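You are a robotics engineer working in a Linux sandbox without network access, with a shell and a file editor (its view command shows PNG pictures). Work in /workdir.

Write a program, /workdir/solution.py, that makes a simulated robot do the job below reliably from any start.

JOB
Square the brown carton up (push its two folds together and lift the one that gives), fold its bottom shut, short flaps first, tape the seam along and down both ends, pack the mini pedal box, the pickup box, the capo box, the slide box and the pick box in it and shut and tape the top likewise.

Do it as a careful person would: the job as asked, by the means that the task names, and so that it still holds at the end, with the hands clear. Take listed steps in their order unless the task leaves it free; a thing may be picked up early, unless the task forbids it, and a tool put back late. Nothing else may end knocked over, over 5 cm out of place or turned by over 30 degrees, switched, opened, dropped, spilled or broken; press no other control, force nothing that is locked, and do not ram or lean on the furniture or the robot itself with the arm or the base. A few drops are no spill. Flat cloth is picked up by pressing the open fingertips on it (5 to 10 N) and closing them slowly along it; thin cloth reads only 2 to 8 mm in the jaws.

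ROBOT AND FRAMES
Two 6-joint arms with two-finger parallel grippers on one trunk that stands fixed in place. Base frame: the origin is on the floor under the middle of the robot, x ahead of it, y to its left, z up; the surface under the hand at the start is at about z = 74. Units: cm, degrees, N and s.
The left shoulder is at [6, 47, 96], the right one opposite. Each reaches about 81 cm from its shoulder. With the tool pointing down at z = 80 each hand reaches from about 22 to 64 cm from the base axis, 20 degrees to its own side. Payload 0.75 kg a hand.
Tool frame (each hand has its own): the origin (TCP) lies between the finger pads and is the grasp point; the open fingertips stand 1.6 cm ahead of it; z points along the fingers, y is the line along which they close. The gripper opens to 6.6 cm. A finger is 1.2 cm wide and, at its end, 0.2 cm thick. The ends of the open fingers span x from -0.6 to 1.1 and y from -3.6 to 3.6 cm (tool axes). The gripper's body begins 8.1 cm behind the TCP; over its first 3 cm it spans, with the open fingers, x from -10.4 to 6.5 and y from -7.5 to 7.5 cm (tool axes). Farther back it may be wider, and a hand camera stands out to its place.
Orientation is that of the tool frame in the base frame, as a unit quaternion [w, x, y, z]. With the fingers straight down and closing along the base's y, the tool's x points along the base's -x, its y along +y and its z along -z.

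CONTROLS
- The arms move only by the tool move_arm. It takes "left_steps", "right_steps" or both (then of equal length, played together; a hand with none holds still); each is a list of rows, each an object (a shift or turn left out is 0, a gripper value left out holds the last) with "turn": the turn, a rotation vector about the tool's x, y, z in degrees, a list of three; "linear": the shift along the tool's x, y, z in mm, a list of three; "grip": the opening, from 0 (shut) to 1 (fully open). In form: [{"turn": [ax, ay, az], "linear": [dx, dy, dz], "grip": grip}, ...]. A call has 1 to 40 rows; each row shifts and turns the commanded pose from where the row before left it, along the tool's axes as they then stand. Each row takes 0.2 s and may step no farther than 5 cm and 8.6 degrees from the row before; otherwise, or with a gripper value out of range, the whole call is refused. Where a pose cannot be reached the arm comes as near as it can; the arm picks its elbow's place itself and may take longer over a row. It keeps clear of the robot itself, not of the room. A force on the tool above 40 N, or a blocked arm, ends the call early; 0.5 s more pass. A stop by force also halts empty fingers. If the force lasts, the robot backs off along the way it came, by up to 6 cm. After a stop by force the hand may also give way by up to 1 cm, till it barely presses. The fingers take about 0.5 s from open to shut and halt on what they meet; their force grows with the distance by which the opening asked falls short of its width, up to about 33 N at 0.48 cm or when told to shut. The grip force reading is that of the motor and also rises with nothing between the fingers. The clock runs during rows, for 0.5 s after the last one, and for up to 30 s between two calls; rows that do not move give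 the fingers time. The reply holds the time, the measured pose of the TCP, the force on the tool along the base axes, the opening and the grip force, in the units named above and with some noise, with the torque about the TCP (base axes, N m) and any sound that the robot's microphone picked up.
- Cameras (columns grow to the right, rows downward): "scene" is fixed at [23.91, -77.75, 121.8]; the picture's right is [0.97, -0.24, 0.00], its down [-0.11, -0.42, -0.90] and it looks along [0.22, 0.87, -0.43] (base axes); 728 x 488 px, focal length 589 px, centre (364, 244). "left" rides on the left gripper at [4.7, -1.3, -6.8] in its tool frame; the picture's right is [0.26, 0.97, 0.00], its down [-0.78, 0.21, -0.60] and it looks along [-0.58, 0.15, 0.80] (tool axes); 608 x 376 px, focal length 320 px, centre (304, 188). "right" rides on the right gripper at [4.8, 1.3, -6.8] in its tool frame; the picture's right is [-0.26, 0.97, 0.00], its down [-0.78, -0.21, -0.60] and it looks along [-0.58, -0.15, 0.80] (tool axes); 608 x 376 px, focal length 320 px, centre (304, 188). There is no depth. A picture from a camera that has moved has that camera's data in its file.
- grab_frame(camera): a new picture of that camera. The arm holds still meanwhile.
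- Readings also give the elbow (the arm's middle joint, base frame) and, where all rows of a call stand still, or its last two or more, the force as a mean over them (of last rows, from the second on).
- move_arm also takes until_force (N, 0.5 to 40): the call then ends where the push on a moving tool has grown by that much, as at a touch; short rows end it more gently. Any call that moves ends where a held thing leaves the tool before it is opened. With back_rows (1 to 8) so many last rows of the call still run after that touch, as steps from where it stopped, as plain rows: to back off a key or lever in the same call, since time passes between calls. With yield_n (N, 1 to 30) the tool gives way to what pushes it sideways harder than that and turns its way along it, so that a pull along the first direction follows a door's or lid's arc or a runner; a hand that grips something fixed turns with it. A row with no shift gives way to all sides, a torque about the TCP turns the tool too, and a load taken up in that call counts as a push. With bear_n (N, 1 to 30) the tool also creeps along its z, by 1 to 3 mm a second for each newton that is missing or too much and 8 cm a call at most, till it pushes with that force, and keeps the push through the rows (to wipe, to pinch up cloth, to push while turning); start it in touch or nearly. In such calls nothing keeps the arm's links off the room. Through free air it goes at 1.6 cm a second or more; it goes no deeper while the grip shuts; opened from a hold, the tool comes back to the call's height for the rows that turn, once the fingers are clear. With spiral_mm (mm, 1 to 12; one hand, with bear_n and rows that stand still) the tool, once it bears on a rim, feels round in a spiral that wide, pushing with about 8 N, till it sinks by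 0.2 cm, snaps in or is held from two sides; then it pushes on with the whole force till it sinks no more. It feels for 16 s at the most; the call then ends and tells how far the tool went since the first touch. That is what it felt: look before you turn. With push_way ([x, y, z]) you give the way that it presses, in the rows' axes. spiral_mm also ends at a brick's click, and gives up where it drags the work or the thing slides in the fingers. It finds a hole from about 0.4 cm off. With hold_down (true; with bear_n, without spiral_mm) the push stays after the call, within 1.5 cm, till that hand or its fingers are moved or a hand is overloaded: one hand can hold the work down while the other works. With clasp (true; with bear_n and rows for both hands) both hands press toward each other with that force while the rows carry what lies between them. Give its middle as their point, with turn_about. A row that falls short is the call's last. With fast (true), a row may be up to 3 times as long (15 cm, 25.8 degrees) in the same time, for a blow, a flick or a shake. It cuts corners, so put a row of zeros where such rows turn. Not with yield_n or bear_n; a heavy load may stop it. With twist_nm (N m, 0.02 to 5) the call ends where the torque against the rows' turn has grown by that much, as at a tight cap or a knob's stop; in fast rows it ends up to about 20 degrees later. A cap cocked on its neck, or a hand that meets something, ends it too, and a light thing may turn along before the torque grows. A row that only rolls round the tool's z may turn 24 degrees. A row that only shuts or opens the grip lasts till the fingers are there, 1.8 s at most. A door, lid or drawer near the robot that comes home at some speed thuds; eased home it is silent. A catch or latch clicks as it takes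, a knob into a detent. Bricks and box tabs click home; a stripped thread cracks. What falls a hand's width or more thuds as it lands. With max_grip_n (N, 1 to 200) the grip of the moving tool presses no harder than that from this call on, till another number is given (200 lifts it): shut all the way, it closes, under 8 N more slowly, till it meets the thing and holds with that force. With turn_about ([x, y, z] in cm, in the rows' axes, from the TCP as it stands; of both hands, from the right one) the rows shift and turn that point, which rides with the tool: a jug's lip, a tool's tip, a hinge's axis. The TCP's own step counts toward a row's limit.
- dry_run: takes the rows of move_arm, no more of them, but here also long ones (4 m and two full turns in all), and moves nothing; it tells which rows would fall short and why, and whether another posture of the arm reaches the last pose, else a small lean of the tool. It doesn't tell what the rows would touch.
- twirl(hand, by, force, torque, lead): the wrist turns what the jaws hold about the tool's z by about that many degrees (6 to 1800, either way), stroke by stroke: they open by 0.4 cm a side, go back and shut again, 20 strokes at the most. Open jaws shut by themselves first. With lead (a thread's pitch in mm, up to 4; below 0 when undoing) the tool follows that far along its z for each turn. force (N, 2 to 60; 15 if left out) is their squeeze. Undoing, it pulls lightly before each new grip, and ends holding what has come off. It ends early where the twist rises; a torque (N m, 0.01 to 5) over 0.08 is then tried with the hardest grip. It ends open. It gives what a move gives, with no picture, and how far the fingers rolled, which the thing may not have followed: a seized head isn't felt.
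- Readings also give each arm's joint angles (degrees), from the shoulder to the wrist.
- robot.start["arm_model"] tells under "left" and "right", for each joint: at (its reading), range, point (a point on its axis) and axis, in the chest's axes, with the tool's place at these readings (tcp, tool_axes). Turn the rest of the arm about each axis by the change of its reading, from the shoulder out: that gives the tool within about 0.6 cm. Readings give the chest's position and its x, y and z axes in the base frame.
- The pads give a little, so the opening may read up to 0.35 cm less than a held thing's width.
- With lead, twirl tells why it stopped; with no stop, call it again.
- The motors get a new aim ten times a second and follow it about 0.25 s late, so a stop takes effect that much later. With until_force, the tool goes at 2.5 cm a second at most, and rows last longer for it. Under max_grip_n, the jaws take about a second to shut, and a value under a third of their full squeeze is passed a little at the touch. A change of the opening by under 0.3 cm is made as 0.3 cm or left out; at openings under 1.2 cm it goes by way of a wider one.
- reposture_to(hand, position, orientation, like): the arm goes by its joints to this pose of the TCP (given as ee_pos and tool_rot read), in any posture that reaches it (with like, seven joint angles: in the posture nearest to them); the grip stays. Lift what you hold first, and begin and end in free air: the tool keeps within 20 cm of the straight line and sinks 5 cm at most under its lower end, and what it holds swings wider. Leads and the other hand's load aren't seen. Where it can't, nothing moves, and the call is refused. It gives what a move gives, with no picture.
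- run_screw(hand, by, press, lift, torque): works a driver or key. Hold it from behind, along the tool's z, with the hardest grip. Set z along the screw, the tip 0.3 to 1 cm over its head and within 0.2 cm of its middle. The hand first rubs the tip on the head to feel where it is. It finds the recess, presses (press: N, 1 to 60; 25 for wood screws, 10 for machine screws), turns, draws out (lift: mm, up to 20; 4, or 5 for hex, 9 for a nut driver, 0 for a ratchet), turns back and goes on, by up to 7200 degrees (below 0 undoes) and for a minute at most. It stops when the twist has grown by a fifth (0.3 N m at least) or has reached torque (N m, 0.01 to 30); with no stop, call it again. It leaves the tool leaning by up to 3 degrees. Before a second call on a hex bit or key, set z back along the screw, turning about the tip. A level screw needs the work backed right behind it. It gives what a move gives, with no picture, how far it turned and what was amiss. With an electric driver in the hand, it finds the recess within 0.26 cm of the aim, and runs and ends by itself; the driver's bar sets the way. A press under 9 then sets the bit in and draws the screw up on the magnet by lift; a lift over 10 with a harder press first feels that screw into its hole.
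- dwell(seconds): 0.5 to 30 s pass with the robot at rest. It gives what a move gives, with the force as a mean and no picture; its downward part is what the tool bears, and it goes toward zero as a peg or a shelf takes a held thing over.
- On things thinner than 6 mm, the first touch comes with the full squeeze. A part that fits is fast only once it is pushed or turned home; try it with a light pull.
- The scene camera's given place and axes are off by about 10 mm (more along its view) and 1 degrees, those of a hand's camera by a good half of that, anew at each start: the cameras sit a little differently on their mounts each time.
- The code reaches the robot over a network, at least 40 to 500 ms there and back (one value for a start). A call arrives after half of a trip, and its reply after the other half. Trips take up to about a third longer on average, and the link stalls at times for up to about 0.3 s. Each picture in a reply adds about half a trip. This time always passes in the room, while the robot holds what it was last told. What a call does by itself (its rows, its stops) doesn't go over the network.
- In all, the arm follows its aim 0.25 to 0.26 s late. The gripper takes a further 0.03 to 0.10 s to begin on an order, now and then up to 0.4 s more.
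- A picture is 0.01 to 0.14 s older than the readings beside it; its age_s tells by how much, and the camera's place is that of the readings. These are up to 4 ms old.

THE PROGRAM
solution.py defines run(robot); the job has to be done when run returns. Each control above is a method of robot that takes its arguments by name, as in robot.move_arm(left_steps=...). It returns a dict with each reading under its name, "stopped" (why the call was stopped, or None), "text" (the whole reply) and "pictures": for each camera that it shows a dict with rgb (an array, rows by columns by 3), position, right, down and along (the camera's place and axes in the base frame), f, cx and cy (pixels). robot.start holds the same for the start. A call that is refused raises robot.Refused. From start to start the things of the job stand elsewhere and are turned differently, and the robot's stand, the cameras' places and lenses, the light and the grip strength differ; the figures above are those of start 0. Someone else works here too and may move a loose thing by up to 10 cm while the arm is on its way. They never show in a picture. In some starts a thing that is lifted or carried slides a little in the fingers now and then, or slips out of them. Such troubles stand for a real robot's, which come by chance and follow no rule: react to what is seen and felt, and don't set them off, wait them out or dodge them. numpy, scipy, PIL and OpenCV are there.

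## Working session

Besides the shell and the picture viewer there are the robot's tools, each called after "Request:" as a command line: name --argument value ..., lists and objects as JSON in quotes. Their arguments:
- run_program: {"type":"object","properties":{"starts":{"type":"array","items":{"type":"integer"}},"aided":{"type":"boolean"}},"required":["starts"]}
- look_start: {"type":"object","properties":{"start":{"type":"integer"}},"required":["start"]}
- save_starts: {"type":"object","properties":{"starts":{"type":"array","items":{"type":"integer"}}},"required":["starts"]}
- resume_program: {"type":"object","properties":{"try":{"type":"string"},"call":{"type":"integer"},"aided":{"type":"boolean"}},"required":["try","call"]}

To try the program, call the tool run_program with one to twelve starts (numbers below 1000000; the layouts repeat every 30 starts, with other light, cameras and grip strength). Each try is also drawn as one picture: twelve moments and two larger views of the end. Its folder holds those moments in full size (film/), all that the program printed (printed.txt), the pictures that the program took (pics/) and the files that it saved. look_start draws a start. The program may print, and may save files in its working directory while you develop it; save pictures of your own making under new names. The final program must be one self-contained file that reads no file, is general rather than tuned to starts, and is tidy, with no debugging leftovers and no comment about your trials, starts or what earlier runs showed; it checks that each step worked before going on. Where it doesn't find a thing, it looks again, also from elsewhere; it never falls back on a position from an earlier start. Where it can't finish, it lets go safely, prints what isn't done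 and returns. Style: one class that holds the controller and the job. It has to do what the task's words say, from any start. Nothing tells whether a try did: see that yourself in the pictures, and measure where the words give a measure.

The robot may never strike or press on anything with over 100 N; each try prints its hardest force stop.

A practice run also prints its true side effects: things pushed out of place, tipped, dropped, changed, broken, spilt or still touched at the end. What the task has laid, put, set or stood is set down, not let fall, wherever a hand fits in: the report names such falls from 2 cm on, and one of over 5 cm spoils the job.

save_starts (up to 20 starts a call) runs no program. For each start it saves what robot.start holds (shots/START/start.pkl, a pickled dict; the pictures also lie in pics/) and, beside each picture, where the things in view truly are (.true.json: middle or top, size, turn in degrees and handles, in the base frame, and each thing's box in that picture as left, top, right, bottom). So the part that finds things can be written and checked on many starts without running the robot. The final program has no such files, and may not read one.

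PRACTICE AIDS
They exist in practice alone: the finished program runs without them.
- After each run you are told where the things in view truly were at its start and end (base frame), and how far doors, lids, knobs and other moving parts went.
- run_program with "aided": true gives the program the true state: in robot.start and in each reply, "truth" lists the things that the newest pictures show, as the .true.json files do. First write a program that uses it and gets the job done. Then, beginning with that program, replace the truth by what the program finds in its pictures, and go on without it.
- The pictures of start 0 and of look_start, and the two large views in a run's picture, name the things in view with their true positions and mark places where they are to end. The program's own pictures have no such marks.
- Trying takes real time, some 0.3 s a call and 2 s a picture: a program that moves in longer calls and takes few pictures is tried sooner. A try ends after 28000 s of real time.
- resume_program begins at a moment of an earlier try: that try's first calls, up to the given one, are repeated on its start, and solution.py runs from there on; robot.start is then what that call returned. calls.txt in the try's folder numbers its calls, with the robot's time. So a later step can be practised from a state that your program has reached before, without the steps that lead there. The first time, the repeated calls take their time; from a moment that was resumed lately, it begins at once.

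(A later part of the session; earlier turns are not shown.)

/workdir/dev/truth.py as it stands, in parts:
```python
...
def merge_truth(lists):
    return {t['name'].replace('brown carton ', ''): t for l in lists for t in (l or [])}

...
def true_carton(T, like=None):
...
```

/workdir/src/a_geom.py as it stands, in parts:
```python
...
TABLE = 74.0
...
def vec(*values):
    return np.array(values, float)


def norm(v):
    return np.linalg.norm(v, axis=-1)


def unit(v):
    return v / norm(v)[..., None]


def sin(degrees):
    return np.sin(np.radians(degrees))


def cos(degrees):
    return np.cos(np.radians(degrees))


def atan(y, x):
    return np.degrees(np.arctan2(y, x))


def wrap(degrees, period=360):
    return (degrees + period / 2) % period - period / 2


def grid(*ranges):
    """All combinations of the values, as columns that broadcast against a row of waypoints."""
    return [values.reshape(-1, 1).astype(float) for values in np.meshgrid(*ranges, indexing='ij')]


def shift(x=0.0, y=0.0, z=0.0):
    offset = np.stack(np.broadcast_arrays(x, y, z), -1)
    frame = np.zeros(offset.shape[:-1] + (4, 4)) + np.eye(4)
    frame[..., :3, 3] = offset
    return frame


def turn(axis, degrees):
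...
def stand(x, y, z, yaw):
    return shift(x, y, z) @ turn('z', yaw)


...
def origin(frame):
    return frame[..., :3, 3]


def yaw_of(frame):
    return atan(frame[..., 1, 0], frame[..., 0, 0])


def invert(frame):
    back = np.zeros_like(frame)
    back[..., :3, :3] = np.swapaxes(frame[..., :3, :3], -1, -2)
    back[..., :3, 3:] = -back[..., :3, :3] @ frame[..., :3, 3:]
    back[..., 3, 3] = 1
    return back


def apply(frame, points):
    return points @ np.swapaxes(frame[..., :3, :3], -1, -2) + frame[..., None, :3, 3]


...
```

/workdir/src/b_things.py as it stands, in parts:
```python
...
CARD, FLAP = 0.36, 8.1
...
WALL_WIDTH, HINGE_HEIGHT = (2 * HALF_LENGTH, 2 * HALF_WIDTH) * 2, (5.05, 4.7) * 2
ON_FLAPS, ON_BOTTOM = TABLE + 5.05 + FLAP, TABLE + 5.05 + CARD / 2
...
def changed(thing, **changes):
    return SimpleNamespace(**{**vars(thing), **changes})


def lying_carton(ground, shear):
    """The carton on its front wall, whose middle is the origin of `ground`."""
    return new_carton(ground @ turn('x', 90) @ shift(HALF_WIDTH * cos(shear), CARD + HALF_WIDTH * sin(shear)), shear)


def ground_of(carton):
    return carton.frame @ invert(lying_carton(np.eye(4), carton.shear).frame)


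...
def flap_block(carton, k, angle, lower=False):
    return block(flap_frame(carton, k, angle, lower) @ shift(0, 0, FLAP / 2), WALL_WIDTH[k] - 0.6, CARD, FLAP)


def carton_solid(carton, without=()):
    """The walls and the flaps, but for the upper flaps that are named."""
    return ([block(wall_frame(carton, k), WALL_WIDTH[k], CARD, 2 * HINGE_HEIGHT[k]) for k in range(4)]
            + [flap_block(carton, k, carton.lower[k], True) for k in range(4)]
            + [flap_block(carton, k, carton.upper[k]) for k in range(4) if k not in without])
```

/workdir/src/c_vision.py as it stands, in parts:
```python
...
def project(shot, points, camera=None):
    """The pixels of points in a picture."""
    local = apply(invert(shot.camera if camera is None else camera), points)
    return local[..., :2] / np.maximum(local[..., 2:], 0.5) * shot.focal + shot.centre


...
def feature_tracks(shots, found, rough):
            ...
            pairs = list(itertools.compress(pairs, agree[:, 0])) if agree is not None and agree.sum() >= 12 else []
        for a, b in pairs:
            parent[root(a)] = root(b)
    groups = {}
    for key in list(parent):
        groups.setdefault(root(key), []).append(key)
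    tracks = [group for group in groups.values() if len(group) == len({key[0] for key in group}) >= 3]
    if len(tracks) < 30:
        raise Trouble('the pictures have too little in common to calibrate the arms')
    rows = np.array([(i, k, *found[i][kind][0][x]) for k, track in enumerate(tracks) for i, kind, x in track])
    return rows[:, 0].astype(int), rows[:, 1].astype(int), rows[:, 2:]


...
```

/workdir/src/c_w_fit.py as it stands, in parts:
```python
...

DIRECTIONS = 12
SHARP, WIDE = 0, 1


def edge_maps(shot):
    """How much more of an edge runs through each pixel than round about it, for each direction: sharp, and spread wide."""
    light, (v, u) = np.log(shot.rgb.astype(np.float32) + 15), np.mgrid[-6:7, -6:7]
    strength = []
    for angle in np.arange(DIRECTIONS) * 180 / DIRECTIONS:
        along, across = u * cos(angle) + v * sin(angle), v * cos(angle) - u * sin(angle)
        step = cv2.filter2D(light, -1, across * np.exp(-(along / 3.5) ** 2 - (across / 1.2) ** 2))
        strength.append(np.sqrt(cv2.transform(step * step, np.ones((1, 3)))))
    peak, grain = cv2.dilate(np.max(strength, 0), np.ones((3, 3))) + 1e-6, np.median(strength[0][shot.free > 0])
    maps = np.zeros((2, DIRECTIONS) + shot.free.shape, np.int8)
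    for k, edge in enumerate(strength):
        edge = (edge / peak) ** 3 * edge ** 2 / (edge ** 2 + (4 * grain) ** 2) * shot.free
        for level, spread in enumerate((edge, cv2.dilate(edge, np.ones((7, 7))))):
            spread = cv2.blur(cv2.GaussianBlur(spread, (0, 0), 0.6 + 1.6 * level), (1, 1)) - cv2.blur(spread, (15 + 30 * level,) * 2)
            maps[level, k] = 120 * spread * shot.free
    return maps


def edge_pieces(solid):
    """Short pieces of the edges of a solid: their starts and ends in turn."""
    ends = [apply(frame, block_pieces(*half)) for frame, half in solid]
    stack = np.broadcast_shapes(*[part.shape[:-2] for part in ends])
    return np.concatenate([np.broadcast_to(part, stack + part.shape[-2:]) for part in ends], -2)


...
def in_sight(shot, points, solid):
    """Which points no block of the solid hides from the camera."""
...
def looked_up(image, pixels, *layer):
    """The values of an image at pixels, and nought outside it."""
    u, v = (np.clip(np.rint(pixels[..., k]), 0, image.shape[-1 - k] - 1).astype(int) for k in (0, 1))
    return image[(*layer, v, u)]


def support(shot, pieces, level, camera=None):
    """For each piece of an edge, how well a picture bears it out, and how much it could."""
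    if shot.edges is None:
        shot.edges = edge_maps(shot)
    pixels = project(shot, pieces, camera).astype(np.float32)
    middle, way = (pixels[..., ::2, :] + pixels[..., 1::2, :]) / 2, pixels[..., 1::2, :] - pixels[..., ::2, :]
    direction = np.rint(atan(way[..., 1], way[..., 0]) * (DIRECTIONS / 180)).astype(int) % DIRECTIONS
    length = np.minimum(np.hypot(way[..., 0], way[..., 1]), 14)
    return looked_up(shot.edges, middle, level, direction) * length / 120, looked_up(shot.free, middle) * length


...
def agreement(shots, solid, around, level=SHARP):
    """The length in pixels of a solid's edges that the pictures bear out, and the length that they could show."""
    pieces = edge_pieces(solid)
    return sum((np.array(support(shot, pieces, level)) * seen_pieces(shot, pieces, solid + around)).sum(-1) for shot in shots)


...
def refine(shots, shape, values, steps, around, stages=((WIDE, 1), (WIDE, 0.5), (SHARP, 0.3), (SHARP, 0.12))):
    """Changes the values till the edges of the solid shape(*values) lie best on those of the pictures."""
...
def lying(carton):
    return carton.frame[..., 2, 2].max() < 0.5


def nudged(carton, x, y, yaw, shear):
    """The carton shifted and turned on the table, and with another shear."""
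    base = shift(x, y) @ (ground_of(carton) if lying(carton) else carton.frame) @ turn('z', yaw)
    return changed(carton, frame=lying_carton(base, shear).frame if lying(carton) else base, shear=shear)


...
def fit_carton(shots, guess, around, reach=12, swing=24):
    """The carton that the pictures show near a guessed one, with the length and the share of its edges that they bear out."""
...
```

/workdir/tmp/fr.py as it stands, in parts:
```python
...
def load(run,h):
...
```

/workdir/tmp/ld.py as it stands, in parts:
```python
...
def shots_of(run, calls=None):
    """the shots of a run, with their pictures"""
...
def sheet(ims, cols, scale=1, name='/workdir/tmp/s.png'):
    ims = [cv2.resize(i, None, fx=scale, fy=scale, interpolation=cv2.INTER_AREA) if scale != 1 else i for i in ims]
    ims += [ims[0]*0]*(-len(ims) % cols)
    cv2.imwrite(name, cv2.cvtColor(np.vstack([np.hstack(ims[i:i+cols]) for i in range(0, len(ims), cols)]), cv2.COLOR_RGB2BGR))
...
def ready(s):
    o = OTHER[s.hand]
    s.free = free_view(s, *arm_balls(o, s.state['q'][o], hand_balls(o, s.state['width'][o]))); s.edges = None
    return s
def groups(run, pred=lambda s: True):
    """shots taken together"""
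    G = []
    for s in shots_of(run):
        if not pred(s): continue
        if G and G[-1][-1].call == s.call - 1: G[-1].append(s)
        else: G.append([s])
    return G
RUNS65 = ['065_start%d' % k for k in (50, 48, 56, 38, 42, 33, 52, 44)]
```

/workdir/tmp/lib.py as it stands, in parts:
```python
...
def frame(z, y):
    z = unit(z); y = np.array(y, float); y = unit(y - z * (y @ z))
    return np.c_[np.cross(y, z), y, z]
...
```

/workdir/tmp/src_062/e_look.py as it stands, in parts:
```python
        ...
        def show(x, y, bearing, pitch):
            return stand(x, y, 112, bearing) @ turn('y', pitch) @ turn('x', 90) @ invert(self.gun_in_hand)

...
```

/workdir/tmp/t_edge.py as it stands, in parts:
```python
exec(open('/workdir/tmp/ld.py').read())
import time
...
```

View /workdir/tmp/s.png

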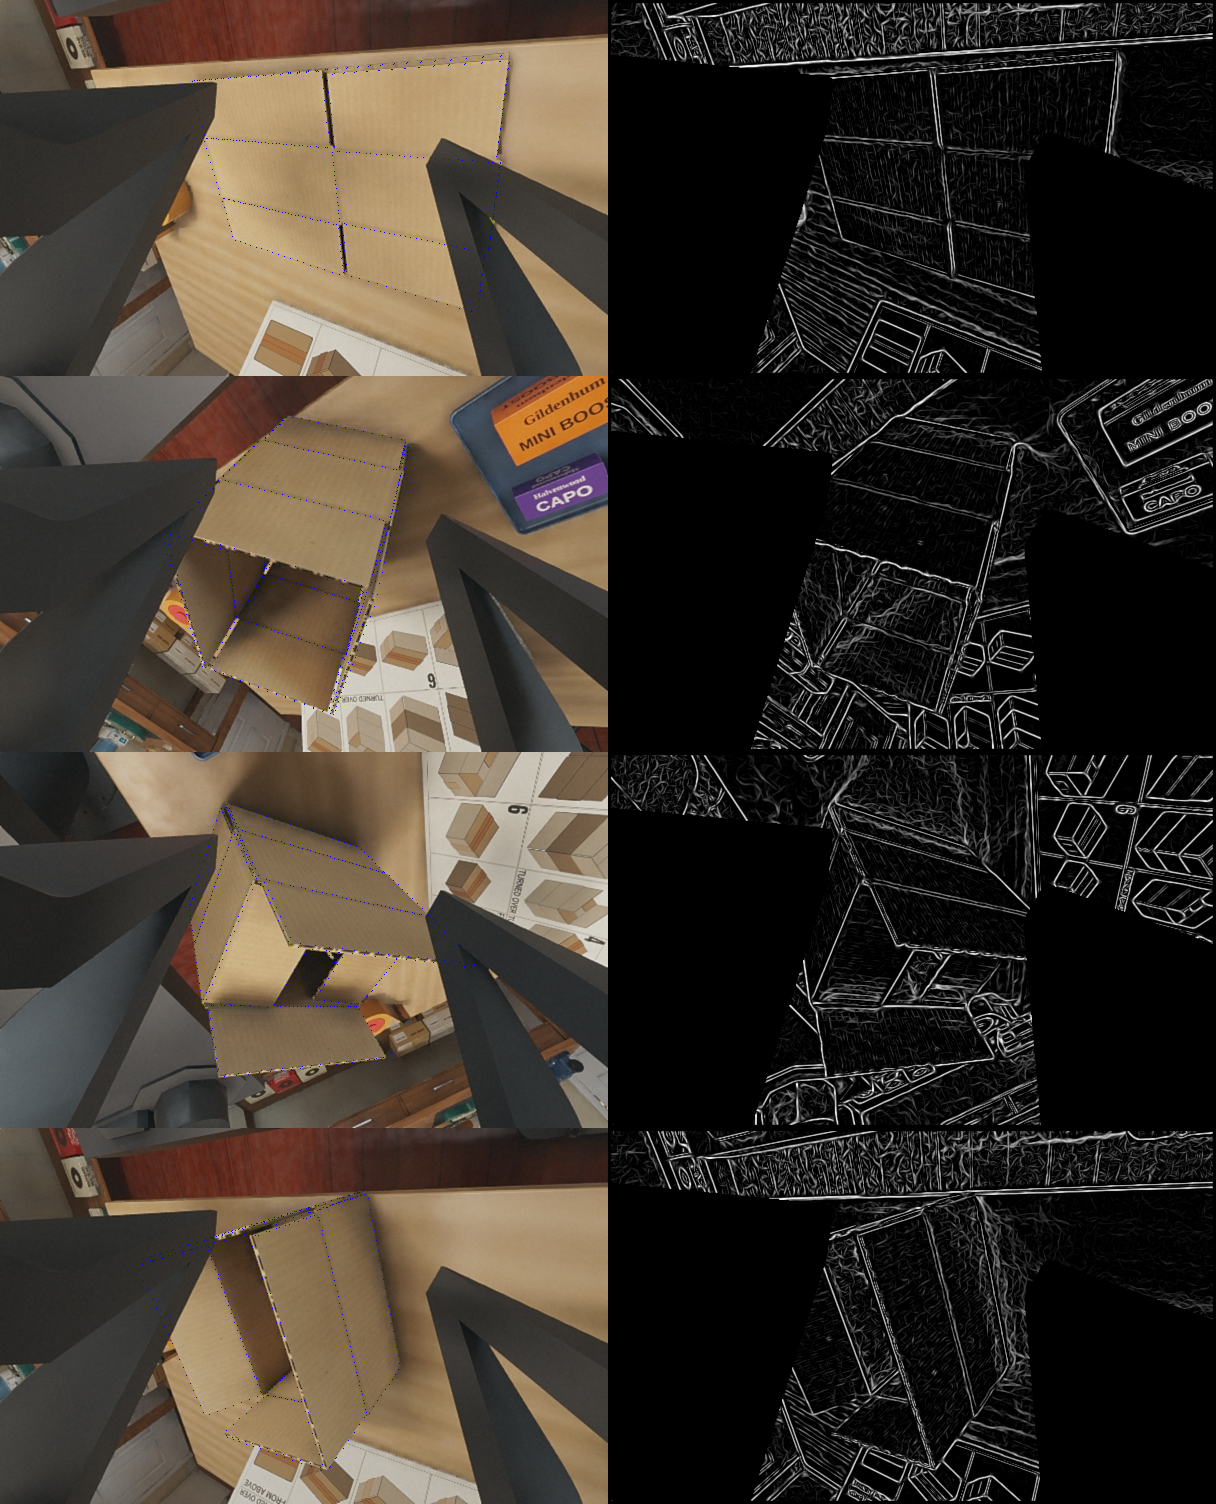

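```bash
cd /workdir; cat > tmp/t_fit.py <<'E'
exec(open('/workdir/tmp/ld.py').read())
import time
rng=np.random.default_rng(int(sys.argv[1])); far=float(sys.argv[2])
def level(c):
    if not lying(c): return changed(c, frame=stand(*origin(c.frame)[:2], ON_FLAPS if c.frame[2,3]>83 else ON_BOTTOM, yaw_of(c.frame)))
    g=ground_of(c); return changed(c, frame=lying_carton(stand(g[0,3],g[1,3],TABLE,yaw_of(g)),c.shear).frame)
for run in sys.argv[3:]:
    G=groups('065_start'+run, lambda s: s.step not in ('calibrate','lookgun','gun','gun2','inhand','inhand2'))
    for g in G:
        if min(norm(origin(s.camera)-origin(s.state['carton'].frame)) for s in g)<37 or g[0].step in ('pickup','slide','pedal','capo','pick'): continue
        for s in g: ready(s)
        b=g[0].state['carton']; t=true_carton(merge_truth([s.truth for s in g]), b)
        if t is None: continue
        a=rng.uniform(0,360); r=far*rng.uniform(0,1)
        guess=nudged(level(b), r*cos(a), r*sin(a), rng.uniform(-1,1)*far, b.shear); t0=time.time()
        c,borne,share=fit_carton(g,guess,[])
        d=origin(c.frame)-origin(t.frame)
        print(run,g[0].call,g[0].step[:6],len(g),'d',d.round(1),'yaw %.1f sh %.0f(%.0f)'%(wrap(yaw_of(c.frame)-yaw_of(t.frame)),c.shear-t.shear,t.shear),'U',np.round(np.array(c.upper)-t.upper).astype(int),'%.0f %.2f'%(borne,share),'%.1fs'%(time.time()-t0), 'TILT' if 0.1<abs(t.frame[2,2])<.98 else '',flush=True)
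        for s in g: s.edges=None
E
export OMP_NUM_THREADS=1; python3 tmp/t_fit.py 1 10 50 > tmp/o1.txt & python3 tmp/t_fit.py 1 10 48 33 > tmp/o2.txt; wait; cat tmp/o1.txt tmp/o2.txt
```

```text
50 43 square 2 d [-0.1  0.2  0.1] yaw -0.0 sh 0(2) U [0 0 0 0] 823 0.15 1.0s 
50 73 square 2 d [-0.1  1.1 -0. ] yaw 0.1 sh -7(93) U [0 0 0 0] 939 0.17 1.0s 
50 89 stand 2 d [-0.1 -0.   0. ] yaw -0.0 sh 0(90) U [ 0  2  0 -2] 1071 0.13 1.3s 
50 104 short 2 d [-0.1 -0.   0. ] yaw 0.1 sh -0(88) U [0 1 0 0] 1211 0.18 1.2s 
50 133 long 2 d [-0.2 -0.1  0. ] yaw 0.1 sh -1(89) U [  -1  -79    3 -116] 1028 0.18 1.2s 
50 153 look 1 d [-0.3  0.1  0. ] yaw 0.1 sh -0(89) U [ 1 -1 -1 -2] 589 0.20 0.7s 
50 192 look 2 d [-0.3  0.1  0. ] yaw 0.2 sh 0(89) U [   0 -105    0  -42] 883 0.15 1.2s 
50 208 flip 2 d [-0.1  0.1  0. ] yaw 0.2 sh 0(89) U [   0 -125    0  -34] 924 0.18 1.2s 
50 224 tip 2 d [-0.1  0.3  0. ] yaw 0.1 sh -3(91) U [-1  0  0  0] 703 0.17 0.9s 
50 240 stand2 2 d [-0.1  0.1 -0.1] yaw -0.4 sh 1(91) U [-1  0  3 -2] 685 0.11 1.2s 
50 264 open 2 d [-0.1 -0.1 -0.1] yaw 0.2 sh -0(91) U [0 0 1 0] 1015 0.15 1.2s 
50 408 look 2 d [-0.1  0.  -0.1] yaw 0.3 sh 1(91) U [-2  0  3  2] 997 0.16 1.2s 
50 432 tow2 2 d [-0.2  0.1 -0. ] yaw 0.0 sh 0(91) U [0 0 1 0] 934 0.14 1.2s 
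50 447 short2 2 d [-0.1  0.1  0. ] yaw 0.3 sh 0(91) U [  0 -39  -1   1] 1162 0.19 1.2s 
50 476 long2 2 d [-0.2  0.1 -0. ] yaw 0.6 sh -0(90) U [ 1  0  1 -2] 1011 0.22 1.2s 
50 496 look 1 d [-0.1 -0.1  0. ] yaw 0.3 sh 0(90) U [ -1   0 -31 -92] 538 0.21 0.6s 
50 533 look 2 d [-0.1 -0.   0. ] yaw 0.1 sh 0(90) U [-12 -42 -26 -54] 643 0.13 1.3s 
48 43 square 2 d [0.8 0.4 0.2] yaw 0.1 sh 2(2) U [0 0 0 0] 665 0.13 1.1s 
48 71 square 2 d [ 0.6  1.2 -0. ] yaw 0.1 sh -5(93) U [0 0 0 0] 704 0.14 1.0s 
48 87 stand 2 d [0.7 0.6 0. ] yaw 0.3 sh -0(90) U [-2 -2  1  0] 930 0.11 1.4s 
48 102 short 2 d [0.6 0.2 0. ] yaw 0.3 sh 0(89) U [  0 -47  -1  -1] 938 0.13 1.3s 
48 131 long 2 d [0.7 0.3 0. ] yaw 0.6 sh -0(89) U [ -1  -3   1 -16] 950 0.16 1.2s 
48 151 look 1 d [0.7 0.2 0. ] yaw 0.6 sh -0(89) U [   1    1  -19 -112] 818 0.22 0.7s 
48 193 look 2 d [0.5 0.7 0. ] yaw 0.9 sh -1(89) U [  -1 -109   -1    0] 737 0.13 1.2s 
48 209 flip 2 d [0.6 0.4 0. ] yaw -0.1 sh 1(88) U [-1 -1  1 -1] 902 0.18 1.2s 
48 224 flip 2 d [0.6 0.5 0. ] yaw 0.0 sh 0(89) U [ -1 -35  -1   0] 956 0.15 1.1s 
33 43 square 2 d [-0.3 -0.7  0.1] yaw -1.2 sh 1(2) U [0 0 0 0] 1002 0.17 1.1s 
33 71 square 2 d [-0.1  0.5 -0.1] yaw -1.3 sh -10(93) U [0 0 0 0] 734 0.15 1.0s 
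33 87 stand 2 d [-0.3 -0.8  0. ] yaw -1.2 sh 0(89) U [1 0 0 0] 1065 0.12 1.3s 
33 102 short 2 d [-0.2 -0.8  0. ] yaw -1.0 sh -0(89) U [-1  0  0 -1] 1206 0.19 1.2s 
33 131 long 2 d [-0.2 -0.8  0. ] yaw -1.0 sh 0(88) U [  -1    0    1 -117] 1043 0.20 1.2s 
33 151 look 1 d [-0.1 -0.8  0. ] yaw -1.4 sh 0(88) U [   1  -92   -3 -117] 625 0.18 0.6s 
33 189 look 2 d [-0.2 -0.8  0. ] yaw -0.7 sh -1(88) U [ -66 -115  -88   -2] 897 0.13 1.3s 
33 205 flip 2 d [-0.2 -0.9  0. ] yaw -1.5 sh 0(88) U [-32 -91  -2 -90] 695 0.15 1.2s 
33 221 tip 2 d [-0.2 -0.3  0. ] yaw -1.4 sh -3(92) U [-1  0 -1  0] 690 0.17 1.0s 
33 237 stand2 2 d [-0.5 -0.8 -0. ] yaw -1.2 sh 0(92) U [-1 -2  0  0] 1001 0.16 1.3s 
33 261 open 2 d [-0.4 -0.8 -0. ] yaw -1.3 sh 0(92) U [-2  0  0  0] 953 0.16 1.3s 
```

```bash
cd /workdir; cat > tmp/t_flap.py <<'E'
exec(open('/workdir/tmp/ld.py').read())
def level(c):
    if not lying(c): return changed(c, frame=stand(*origin(c.frame)[:2], ON_FLAPS if c.frame[2,3]>83 else ON_BOTTOM, yaw_of(c.frame)))
    g=ground_of(c); return changed(c, frame=lying_carton(stand(g[0,3],g[1,3],TABLE,yaw_of(g)),c.shear).frame)
out=[]
for run in sys.argv[2:]:
    G=groups('065_start'+run, lambda s: s.step not in ('calibrate','lookgun','gun','gun2','inhand','inhand2'))
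    for g in G:
        if min(norm(origin(s.camera)-origin(s.state['carton'].frame)) for s in g)<37 or g[0].step in ('pickup','slide','pedal','capo','pick'): continue
        for s in g: ready(s)
        b=g[0].state['carton']; t=true_carton(merge_truth([s.truth for s in g]), b)
        if t is None or lying(t) or abs(t.frame[2,2])<.98: continue
        c=level(t); shape=partial(nudged,c)
        c=shape(*refine(g,lambda *v: carton_solid(shape(*v)),vec(0,0,0,c.shear),(.5,.5,2,3),[]))
        for k in range(4):
            angles=np.arange(-70,111 if k%2 else 91,1.0)
            flap,rest=[flap_block(c,k,angles)],carton_solid(c,(k,))
            a,w=agreement(g,flap,rest),agreement(g,flap,rest,WIDE)
            # clutter inside the face
            xs,zs=grid(np.linspace(-1,1,14)*(WALL_WIDTH[k]/2-1.2),np.linspace(-1,1,8)*(FLAP/2-.9)); P=apply(flap[0][0],np.c_[xs,0*xs,zs])
            busy=0;area=0
            for s in g:
                if not hasattr(s,'busy'): s.busy=cv2.blur(s.edges[0].max(0).clip(0).astype(np.float32)/120,(3,3))
                v=in_sight(s,P,rest); px=project(s,P); n=flap[0][0][:,:3,1]; f=np.abs((unit(P-origin(s.camera))*n[:,None]).sum(-1))
                busy=busy+(looked_up(s.busy,px)*v*f).sum(-1); area=area+(looked_up(s.free,px)*v*f).sum(-1)
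            out.append((run,g[0].call,len(g),k,t.upper[k],list(t.upper),angles,a,w,busy,area))
        for s in g: s.edges=s.busy=None
pickle.dump(out,open(sys.argv[1],'wb'))
E
export OMP_NUM_THREADS=1; python3 tmp/t_flap.py tmp/f1.pkl 50 48 56 38 & python3 tmp/t_flap.py tmp/f2.pkl 33 52 44; wait
cat > tmp/t_flap2.py <<'E'
import pickle,numpy as np,itertools
D=pickle.load(open('/workdir/tmp/f1.pkl','rb'))+pickle.load(open('/workdir/tmp/f2.pkl','rb'))
D=[d for d in D if d[3]%2==0 or max(d[5][::2])<30]
print(len(D))
res=[]
for pen,wide,bus,ar in itertools.product((0,.05,.1,.15,.2),(0,.3),(0,3,6,12,24),(0,.05,.1)):
    m=[]
    for run,call,n,k,t,U,ang,a,w,busy,area in D:
        s=a[0]-pen*a[1]+wide*w[0]-bus*(busy-ar*area)
        near=np.abs(ang-t)<=6
        m.append(s[near].max()-s[np.abs(ang-t)>12].max())
    m=np.array(m); res.append(((m<0).sum(),np.percentile(m,[0,3,10,50]).round(),pen,wide,bus,ar))
for r in sorted(res,key=lambda r:(r[0],-r[1][1]))[:8]: print(r)
print([r for r in res if r[4]==0 and r[3]==0 and r[5]==0])
E
python3 tmp/t_flap2.py
```

```text
162
(np.int64(6), array([-113.,  -16.,   43.,  149.]), 0.2, 0.3, 24, 0.05)
(np.int64(7), array([-115.,  -24.,   39.,  156.]), 0.15, 0.3, 24, 0.05)
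(np.int64(8), array([-119.,  -11.,   22.,  118.]), 0.2, 0.3, 12, 0.1)
(np.int64(8), array([-121.,  -19.,   28.,  125.]), 0.15, 0.3, 12, 0.1)
(np.int64(8), array([-122.,  -26.,   33.,  125.]), 0.1, 0.3, 12, 0.1)
(np.int64(8), array([-116.,  -31.,   42.,  165.]), 0.1, 0.3, 24, 0.05)
(np.int64(9), array([-111.,  -15.,   31.,  127.]), 0.1, 0.3, 24, 0.1)
(np.int64(9), array([-85., -20.,  15.,  85.]), 0.15, 0, 24, 0.05)
[(np.int64(18), array([-89., -45., -12.,  65.]), 0, 0, 0, 0), (np.int64(20), array([-87., -47.,  -8.,  62.]), 0.05, 0, 0, 0), (np.int64(22), array([-86., -49.,  -8.,  56.]), 0.1, 0, 0, 0), (np.int64(26), array([-94., -46., -11.,  50.]), 0.15, 0, 0, 0), (np.int64(40), array([-119.,  -44.,  -17.,   38.]), 0.2, 0, 0, 0)]
```

```bash
cd /workdir; cat >> tmp/t_flap2.py <<'E'
pen,wide,bus,ar=.15,.3,24,.05
for run,call,n,k,t,U,ang,a,w,busy,area in D:
    s=a[0]-pen*a[1]+wide*w[0]-bus*(busy-ar*area); near=np.abs(ang-t)<=6; far=np.abs(ang-t)>12
    m=s[near].max()-s[far].max(); i=np.argmax(np.where(near,s,-1e9)); j=np.argmax(np.where(far,s,-1e9))
    if m<45: print(run,call,n,'k',k,'true',round(t),'best',ang[j],'m %.0f'%m,'| true a%.0f/%.0f w%.0f b%.1f/%.0f'%(a[0][i],a[1][i],w[0][i],busy[i],area[i]),'| other a%.0f/%.0f w%.0f b%.1f/%.0f'%(a[0][j],a[1][j],w[0][j],busy[j],area[j]))
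E
python3 tmp/t_flap2.py | tail -n +11
```

```text
50 192 2 k 2 true 90 best 73.0 m 28 | true a180/1227 w448 b1.5/151 | other a225/1226 w417 b3.7/142
50 496 1 k 0 true 53 best 68.0 m 38 | true a50/427 w165 b0.7/5 | other a55/418 w136 b3.1/23
50 496 1 k 2 true 53 best 21.0 m -18 | true a180/583 w241 b2.1/94 | other a225/750 w266 b1.7/80
50 533 2 k 0 true 90 best 78.0 m -95 | true a107/956 w149 b4.4/165 | other a172/1118 w340 b3.6/146
50 533 2 k 2 true 90 best 73.0 m -115 | true a95/1307 w218 b3.0/170 | other a201/1335 w318 b3.5/165
48 102 2 k 1 true 93 best 49.0 m -2 | true a56/649 w262 b6.7/138 | other a98/836 w242 b5.1/103
48 102 2 k 3 true 85 best 27.0 m 34 | true a81/662 w316 b6.3/124 | other a89/558 w153 b3.4/57
48 151 1 k 2 true 53 best 32.0 m 10 | true a147/503 w264 b1.6/74 | other a175/643 w244 b1.5/61
33 189 2 k 0 true 90 best 77.0 m 2 | true a100/1001 w202 b2.4/143 | other a118/1132 w353 b3.3/123
33 189 2 k 2 true 90 best 76.0 m -64 | true a68/1076 w150 b1.7/141 | other a120/1060 w251 b2.3/136
33 205 2 k 2 true 90 best 12.0 m 35 | true a46/918 w170 b1.3/121 | other a63/407 w116 b0.1/3
52 113 2 k 1 true 93 best 38.0 m 37 | true a214/941 w436 b9.7/199 | other a185/1042 w435 b4.0/93
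52 200 2 k 0 true 90 best 78.0 m -49 | true a183/1010 w210 b4.4/148 | other a199/1109 w378 b3.6/130
52 200 2 k 2 true 90 best 71.0 m -95 | true a108/1091 w140 b1.8/140 | other a149/1059 w478 b3.2/126
52 216 2 k 0 true 90 best 57.0 m 30 | true a130/1262 w181 b1.8/150 | other a114/1076 w302 b2.0/87
52 416 2 k 3 true 0 best -12.0 m 26 | true a46/491 w169 b0.7/10 | other a42/383 w47 b0.6/7
44 96 2 k 2 true 0 best 18.0 m 23 | true a69/1270 w557 b2.1/64 | other a115/1051 w345 b0.7/4
```

```bash
cd /workdir; cat > tmp/t_flap2.py <<'E'
import pickle,numpy as np,itertools
D=pickle.load(open('/workdir/tmp/f1.pkl','rb'))+pickle.load(open('/workdir/tmp/f2.pkl','rb'))
D=[d for d in D if (d[3]%2==0 or max(d[5][::2])<30) and min(d[5][::2])<85 and d[2]==2]
print(len(D))
for B in ((0,),(12,24,40)):
  res=[]
  for pen,wide,bus,ar in itertools.product((0,.1,.2,.3,.4),(0,.3,.6,1,2),B,(0,.03,.06)):
    m=[];e=[]
    for run,call,n,k,t,U,ang,a,w,busy,area in D:
        s=(a[0]-pen*a[1]+wide*w[0]-bus*(busy-ar*area))
        near=np.abs(ang-t)<=6
        m.append(s[near].max()-s[np.abs(ang-t)>12].max()); e.append(abs(ang[s.argmax()]-t))
    m=np.array(m); res.append((int((m<0).sum()),(np.percentile(m,[0,3,10])/np.median(m)).round(2).tolist(),round(np.median(m)),np.percentile(e,[50,90,97]).round(1).tolist(),pen,wide,bus,ar))
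  for r in sorted(res,key=lambda r:(-r[1][0]-r[1][1]))[:5]: print(r)
E
python3 tmp/t_flap2.py
```

```text
134
(72, [14.61, 11.04, 7.45], -10, [27.8, 109.7, 150.1], 0.4, 0, 0, 0)
(72, [14.61, 11.04, 7.45], -10, [27.8, 109.7, 150.1], 0.4, 0, 0, 0.03)
(72, [14.61, 11.04, 7.45], -10, [27.8, 109.7, 150.1], 0.4, 0, 0, 0.06)
(0, [0.21, 0.3, 0.53], 251, [0.6, 1.9, 2.4], 0.4, 1, 0, 0)
(0, [0.21, 0.3, 0.53], 251, [0.6, 1.9, 2.4], 0.4, 1, 0, 0.03)
(0, [0.26, 0.47, 0.6], 297, [0.6, 1.8, 2.4], 0.4, 1, 40, 0.06)
(0, [0.24, 0.45, 0.6], 283, [0.5, 1.9, 2.4], 0.4, 1, 24, 0.06)
(0, [0.21, 0.41, 0.54], 226, [0.7, 1.9, 2.8], 0.3, 0.6, 40, 0.06)
(0, [0.22, 0.39, 0.56], 272, [0.5, 1.9, 2.4], 0.4, 1, 12, 0.06)
(0, [0.19, 0.41, 0.62], 314, [0.6, 1.8, 2.4], 0.3, 1, 40, 0.06)
```

```bash
cd /workdir; python3 - <<'E'
p='/workdir/src/c_w_fit.py'; s=open(p).read()
a=s.index('DIRECTIONS = 12'); b=s.index('def edge_pieces')
s=s[:a]+'''DIRECTIONS = 12
# A piece of an edge speaks against a shape where a picture bears it out less than this.
DOUBT = 0.2


def edge_maps(shot):
    """For each direction, how much more of an edge runs through or near each pixel than round about it."""
    light, (v, u) = np.log(shot.rgb.astype(np.float32) + 15), np.mgrid[-6:7, -6:7]
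    strength = []
    for angle in np.arange(DIRECTIONS) * 180 / DIRECTIONS:
        along, across = u * cos(angle) + v * sin(angle), v * cos(angle) - u * sin(angle)
        step = cv2.filter2D(light, -1, across * np.exp(-(along / 3.5) ** 2 - (across / 1.2) ** 2))
        strength.append(np.sqrt(cv2.transform(step * step, np.ones((1, 3)))))
    peak, grain = cv2.dilate(np.max(strength, 0), np.ones((3, 3))) + 1e-6, np.median(strength[0][shot.free > 0])
    maps = []
    for edge in strength:
        edge = (edge / peak) ** 3 * edge ** 2 / (edge ** 2 + (4 * grain) ** 2) * shot.free
        wide = cv2.dilate(edge, np.ones((7, 7)))
        both = cv2.GaussianBlur(edge, (0, 0), 0.6) + cv2.GaussianBlur(wide, (0, 0), 2.2) - cv2.blur(edge + wide, (45, 45))
        maps.append((60 * both * shot.free).astype(np.int8))
    return np.array(maps)


'''+s[b:]
a=s.index('def support(')
s=s[:a]+'''def support(shot, pieces, camera=None):
    """For each piece of an edge, how much of it a picture bears out, and how much it could show, in pixels."""
    if shot.edges is None:
        shot.edges = edge_maps(shot)
    pixels = project(shot, pieces, camera).astype(np.float32)
    middle, way = (pixels[..., ::2, :] + pixels[..., 1::2, :]) / 2, pixels[..., 1::2, :] - pixels[..., ::2, :]
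    direction = np.rint(atan(way[..., 1], way[..., 0]) * (DIRECTIONS / 180)).astype(int) % DIRECTIONS
    length = np.minimum(np.hypot(way[..., 0], way[..., 1]), 14)
    return looked_up(shot.edges, middle, direction) * length / 120, looked_up(shot.free, middle) * length


def seen_pieces(shot, pieces, solid):
    return in_sight(shot, (pieces[..., ::2, :] + pieces[..., 1::2, :]) / 2, solid)


def agreement(shots, solid, around):
    """How much of a solid's edges the pictures bear out, and how much they could show."""
    pieces = edge_pieces(solid)
    return sum((np.array(support(shot, pieces)) * seen_pieces(shot, pieces, solid + around)).sum(-1) for shot in shots)


def evidence(shots, solid, around):
    borne, shown = agreement(shots, solid, around)
    return borne - DOUBT * shown


def likely_shifts(shots, solid, around, pivot, reach, swing, count=3):
    """The shifts over the table, and the turns about a pivot, that bring a solid's edges best onto those of the pictures."""
    steps = np.hstack(grid(*[np.arange(-reach, reach + 0.1, 1.0)] * 2, np.arange(-swing, swing + 0.1, 4)))
    back = invert(shift(*pivot) @ stand(steps[:, 0], steps[:, 1], 0, steps[:, 2]) @ shift(*-pivot))
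    pieces, score = edge_pieces(solid), np.zeros(len(steps))
    for shot in shots:
        seen = pieces.reshape(-1, 2, 3)[seen_pieces(shot, pieces, solid + around)]
        seen = seen[::len(seen) // 160 + 1].reshape(-1, 3)
        for batch in np.array_split(np.arange(len(steps)), len(steps) // 1500 + 1):
            score[batch] += support(shot, seen, back[batch] @ shot.camera)[0].sum(-1)
    found = []
    for _ in range(count):
        found.append(steps[score.argmax()])
        score[norm((steps - found[-1]) / (1, 1, 4)) < 2.5] = -np.inf
    return found


def refine(shots, shape, values, steps, around):
    """Changes the values till the edges of the solid shape(*values) lie best on those of the pictures."""
    nudges = np.hstack(grid(*[(0, -step, step) if step else (0,) for step in steps]))
    for scale in (1, 0.4, 0.15):
        solid = shape(*values)
        seen = [np.repeat(seen_pieces(shot, edge_pieces(solid), solid + around), 2) for shot in shots]
        for _ in range(6):
            pieces = edge_pieces(shape(*(values + scale * nudges).T))
            best = np.argmax(sum(support(shot, pieces[:, part])[0].sum(-1) for shot, part in zip(shots, seen)))
            values = values + scale * nudges[best]
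            if not best:
                break
    return values


def lying(carton):
    return carton.frame[..., 2, 2].max() < 0.5


def nudged(carton, x, y, yaw, shear):
    """The carton shifted and turned on the table, and with another shear."""
    base = shift(x, y) @ (ground_of(carton) if lying(carton) else carton.frame) @ turn('z', yaw)
    return changed(carton, frame=lying_carton(base, shear).frame if lying(carton) else base, shear=shear)


def fit_walls(shots, guess, around, step=(0, 0, 0)):
    """The carton at the place, near a guessed one, and with the shear that the pictures show."""
    shape = partial(nudged, guess)
    shears = np.clip(guess.shear + np.arange(-16, 17, 2), 1, 179)
    shear = shears[evidence(shots, carton_solid(shape(*step, shears)), around).argmax()]
    return shape(*refine(shots, lambda *values: carton_solid(shape(*values)), vec(*step, shear), (0.5, 0.5, 2, 3), around))


def fit_flaps(shots, carton, around):
    """The carton with its upper flaps at the angles that the pictures show. The long ones may hide the short ones."""
    for k in (0, 2, 1, 3):
        if k % 2 == 0 or max(carton.upper[::2]) < 30:
            angles = np.arange(-70, 111 if k % 2 else 91, 1.0)
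            score = evidence(shots, [flap_block(carton, k, angles)], carton_solid(carton, (k,)) + around)
            score += 20 * np.exp(-((angles - carton.upper[k]) / 10) ** 2)
            carton = changed(carton, upper=carton.upper[:k] + [angles[score.argmax()]] + carton.upper[k + 1:])
    return carton


def fit_carton(shots, guess, around, reach=12, swing=24):
    """The carton that the pictures show near a guessed one."""
    pivot = origin(ground_of(guess) if lying(guess) else guess.frame)
    found = [fit_walls(shots, guess, around, step) for step in likely_shifts(shots, carton_solid(guess), around, pivot, reach, swing)]
    carton = max(found, key=lambda carton: agreement(shots, carton_solid(carton), around)[0])
    return fit_walls(shots, carton if lying(carton) else fit_flaps(shots, carton, around), around)
'''
open(p,'w').write(s)
E
cat >> tmp/ld.py <<'E'
def level(c):
    if not lying(c): return changed(c, frame=stand(*origin(c.frame)[:2], ON_FLAPS if c.frame[2,3]>83 else ON_BOTTOM, yaw_of(c.frame)))
    g=ground_of(c); return changed(c, frame=lying_carton(stand(g[0,3],g[1,3],TABLE,yaw_of(g)),c.shear).frame)
E
cat > tmp/t_fit.py <<'E'
exec(open('/workdir/tmp/ld.py').read())
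import time
rng=np.random.default_rng(int(sys.argv[1])); far=float(sys.argv[2])
for run in sys.argv[3:]:
    G=groups('065_start'+run, lambda s: s.step not in ('calibrate','lookgun','gun','gun2','inhand','inhand2')); R=[]
    for g in G:
        if min(norm(origin(s.camera)-origin(s.state['carton'].frame)) for s in g)<37 or g[0].step in ('pickup','slide','pedal','capo','pick'): continue
        for s in g: ready(s)
        b=g[0].state['carton']; t=true_carton(merge_truth([s.truth for s in g]), b)
        if t is None: continue
        a=rng.uniform(0,360); r=far*rng.uniform(0,1)
        guess=nudged(level(b), r*cos(a), r*sin(a), rng.uniform(-1,1)*far, b.shear); t0=time.time()
        c=fit_carton(g,guess,[]); borne,shown=agreement(g,carton_solid(c),[])
        d=origin(c.frame)-origin(t.frame)
        R.append((np.r_[d[:2],wrap(yaw_of(c.frame)-yaw_of(t.frame)),c.shear-t.shear],borne/shown,np.abs(np.array(c.upper)-t.upper).max(),
          f"{run} {g[0].call} {g[0].step[:6]} {len(g)} d{d.round(1)} yaw %.1f sh %.0f(%.0f) U{np.round(np.array(c.upper)-t.upper).astype(int)} %.0f %.2f"%(wrap(yaw_of(c.frame)-yaw_of(t.frame)),c.shear-t.shear,t.shear,borne,borne/shown)+('TILT' if 0.1<abs(t.frame[2,2])<.98 else '')))
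        for s in g: s.edges=None
    E=np.array([r[0] for r in R]); m=np.median(E,0); print(run,len(R),'median',m.round(1),'mad',np.median(np.abs(E-m),0).round(2),'share',np.percentile([r[1] for r in R],[0,50,100]).round(2))
    for e,sh,u,txt in R:
        if (np.abs(e-m)>(.4,.4,1.2,3.5)).any() or u>8: print('    ',txt,flush=True)
E
export OMP_NUM_THREADS=1; time (python3 tmp/t_fit.py 1 10 50 56 38 44 > tmp/o1.txt & python3 tmp/t_fit.py 1 10 48 33 42 52 > tmp/o2.txt; wait); cat tmp/o1.txt tmp/o2.txt
```

```text
50 17 median [-0.1  0.   0.1  0. ] mad [0.04 0.04 0.12 0.25] share [0.28 0.33 0.37]
     50 73 square 2 d[-0.1  0.8 -0. ] yaw 0.2 sh -5(93) U[0 0 0 0] 1685 0.31
     50 533 look 2 d[-0.2  0.1  0. ] yaw 0.0 sh -0(90) U[-12   0 -26   0] 1162 0.29
56 12 median [-0.1 -0.   0.2 -0.2] mad [0.04 0.03 0.14 0.25] share [0.08 0.31 0.35]
     56 241 stand2 2 d[ 0.5 -4.5 -3.7] yaw -0.2 sh 4(91) U[-1  0 48  0] 625 0.11TILT
     56 250 stand2 2 d[-1.7  7.5 -0.6] yaw 1.9 sh -0(89) U[0 0 0 0] 399 0.08TILT
     56 259 stand2 2 d[-0.8  2.  -0.6] yaw 0.5 sh -0(89) U[0 0 0 0] 496 0.09TILT
38 12 median [ 0.1 -0.2 -0.4  0.1] mad [0.04 0.21 0.12 0.47] share [0.09 0.3  0.35]
     38 71 square 2 d[ 0.1  0.7 -0. ] yaw -0.1 sh -8(93) U[0 0 0 0] 1350 0.28
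     38 240 stand2 2 d[-1.   1.1 -3.6] yaw -0.4 sh 6(90) U[-39   0  -8  11] 667 0.11TILT
     38 249 stand2 2 d[-1.2  6.6 -0.5] yaw 0.2 sh 4(90) U[0 0 0 0] 441 0.09TILT
44 5 median [-0.7  0.1  0.2 -0.5] mad [0.04 0.02 0.12 0.9 ] share [0.28 0.3  0.35]
     44 65 square 2 d[-0.6  1.6 -0.1] yaw 0.1 sh -10(93) U[0 0 0 0] 1374 0.28
48 9 median [0.6 0.5 0.1 0.3] mad [0.07 0.13 0.24 0.3 ] share [0.24 0.29 0.36]
     48 71 square 2 d[ 0.7  1.4 -0. ] yaw -0.2 sh -6(93) U[0 0 0 0] 1366 0.26
33 11 median [-0.2 -0.8 -1.2 -0.1] mad [0.04 0.05 0.1  0.35] share [0.23 0.32 0.34]
     33 71 square 2 d[-0.1  0.8 -0.1] yaw -1.2 sh -13(93) U[0 0 0 0] 1260 0.25
     33 189 look 2 d[-0.2 -0.8  0. ] yaw -0.9 sh -0(88) U[-11  -1 -22   0] 1321 0.26
     33 205 flip 2 d[-0.3 -0.9  0. ] yaw -1.7 sh 0(88) U[  0   0 -78   0] 1176 0.23
42 9 median [-0.3 -0.2 -0.3 78.4] mad [3.56 3.87 0.17 5.35] share [0.09 0.16 0.34]
     42 28 square 1 d[ 7.7 -0.3 -0.5] yaw 0.9 sh -3(2) U[0 0 0 0] 86 0.34
     42 43 square 2 d[-0.3 -0.3  0. ] yaw -0.2 sh 0(2) U[0 0 0 0] 1679 0.31
     42 71 square 2 d[-3.8 -6.1  7.3] yaw -0.3 sh 80(4) U[0 0 0 0] 548 0.09
     42 82 square 2 d[-0.3 -0.3  0. ] yaw -0.3 sh 0(2) U[-1 -1  1  1] 1652 0.31
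     42 108 square 2 d[-2.8 12.3  7.6] yaw -0.1 sh 78(2) U[-1  0  1  1] 671 0.12
     42 134 square 2 d[ 6.7 13.2  7.7] yaw -0.3 sh 83(2) U[-1  0  1  1] 636 0.11
     42 160 square 2 d[8.2 3.6 7.6] yaw 2.4 sh 80(2) U[-1  0  1  1] 463 0.09
     42 186 square 2 d[-8.8 20.4  7.7] yaw -1.8 sh 84(2) U[-1  0  1  1] 649 0.16
     42 197 square 2 d[-0.4 -0.2  0.1] yaw -0.5 sh 1(2) U[-1  0  1  1] 1710 0.31
52 16 median [-0.5 -0.3 -0.2  0.2] mad [0.03 0.05 0.1  0.33] share [0.26 0.3  0.34]
     52 28 square 1 d[ 5.2 -2.  -0.6] yaw 10.8 sh -4(2) U[0 0 0 0] 34 0.30
     52 82 square 2 d[-0.4  1.2 -0.1] yaw -0.3 sh -11(92) U[0 0 0 0] 1403 0.29
     52 200 look 2 d[-0.5 -0.3  0. ] yaw -0.3 sh 0(88) U[-12  -3 -19  -1] 1387 0.26
     52 216 flip 2 d[-0.5 -0.3  0. ] yaw -0.2 sh 0(88) U[-33   0 -44   0] 1306 0.26
     52 232 tip 2 d[-0.4  0.2  0. ] yaw -0.2 sh -3(92) U[-1  0  0  0] 1226 0.30
real	0m58.697s
user	1m54.428s
sys	0m0.420s
```

```bash
cd /workdir; cat >> tmp/ld.py <<'E'
def dots(im, s, solid, col, around=[]):
    P=edge_pieces(solid); v=seen_pieces(s,P,solid+around); px=project(s,P).reshape(-1,2,2)[v]
    for a,b in px: cv2.circle(im,tuple(np.rint((a+b)/2).astype(int).tolist()),1,col,-1)
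    return im
E
python3 - <<'E'
exec(open('/workdir/tmp/ld.py').read())
g=[ready(s) for s in shots_of('065_start33',[71,72])]
T=merge_truth([s.truth for s in g]); print({k:(v.get('now'),v['centre']) for k,v in T.items() if 'wall' in k or k=='brown carton'})
b=g[0].state['carton']; t=true_carton(T,b); print(t.miss, t.frame.round(2)); c=fit_carton(g,level(b),[])
sheet([dots(dots(s.rgb.copy(),s,carton_solid(t),(0,0,255)),s,carton_solid(c),(0,255,0)) for s in g],2)
E
```

```text
{'brown carton': (None, [39.4, -21.4, 74.2]), 'back wall': (87.4, [39.5, -20.6, 90.5]), 'left wall': (92.6, [40.3, -9.9, 82.4]), 'right wall': (92.6, [38.6, -32.2, 82.4])}
0.08019800141430622 [[ -0.07   0.    -1.    39.43]
 [ -1.    -0.     0.07 -21.01]
 [ -0.     1.     0.    82.36]
 [  0.     0.     0.     1.  ]]
```

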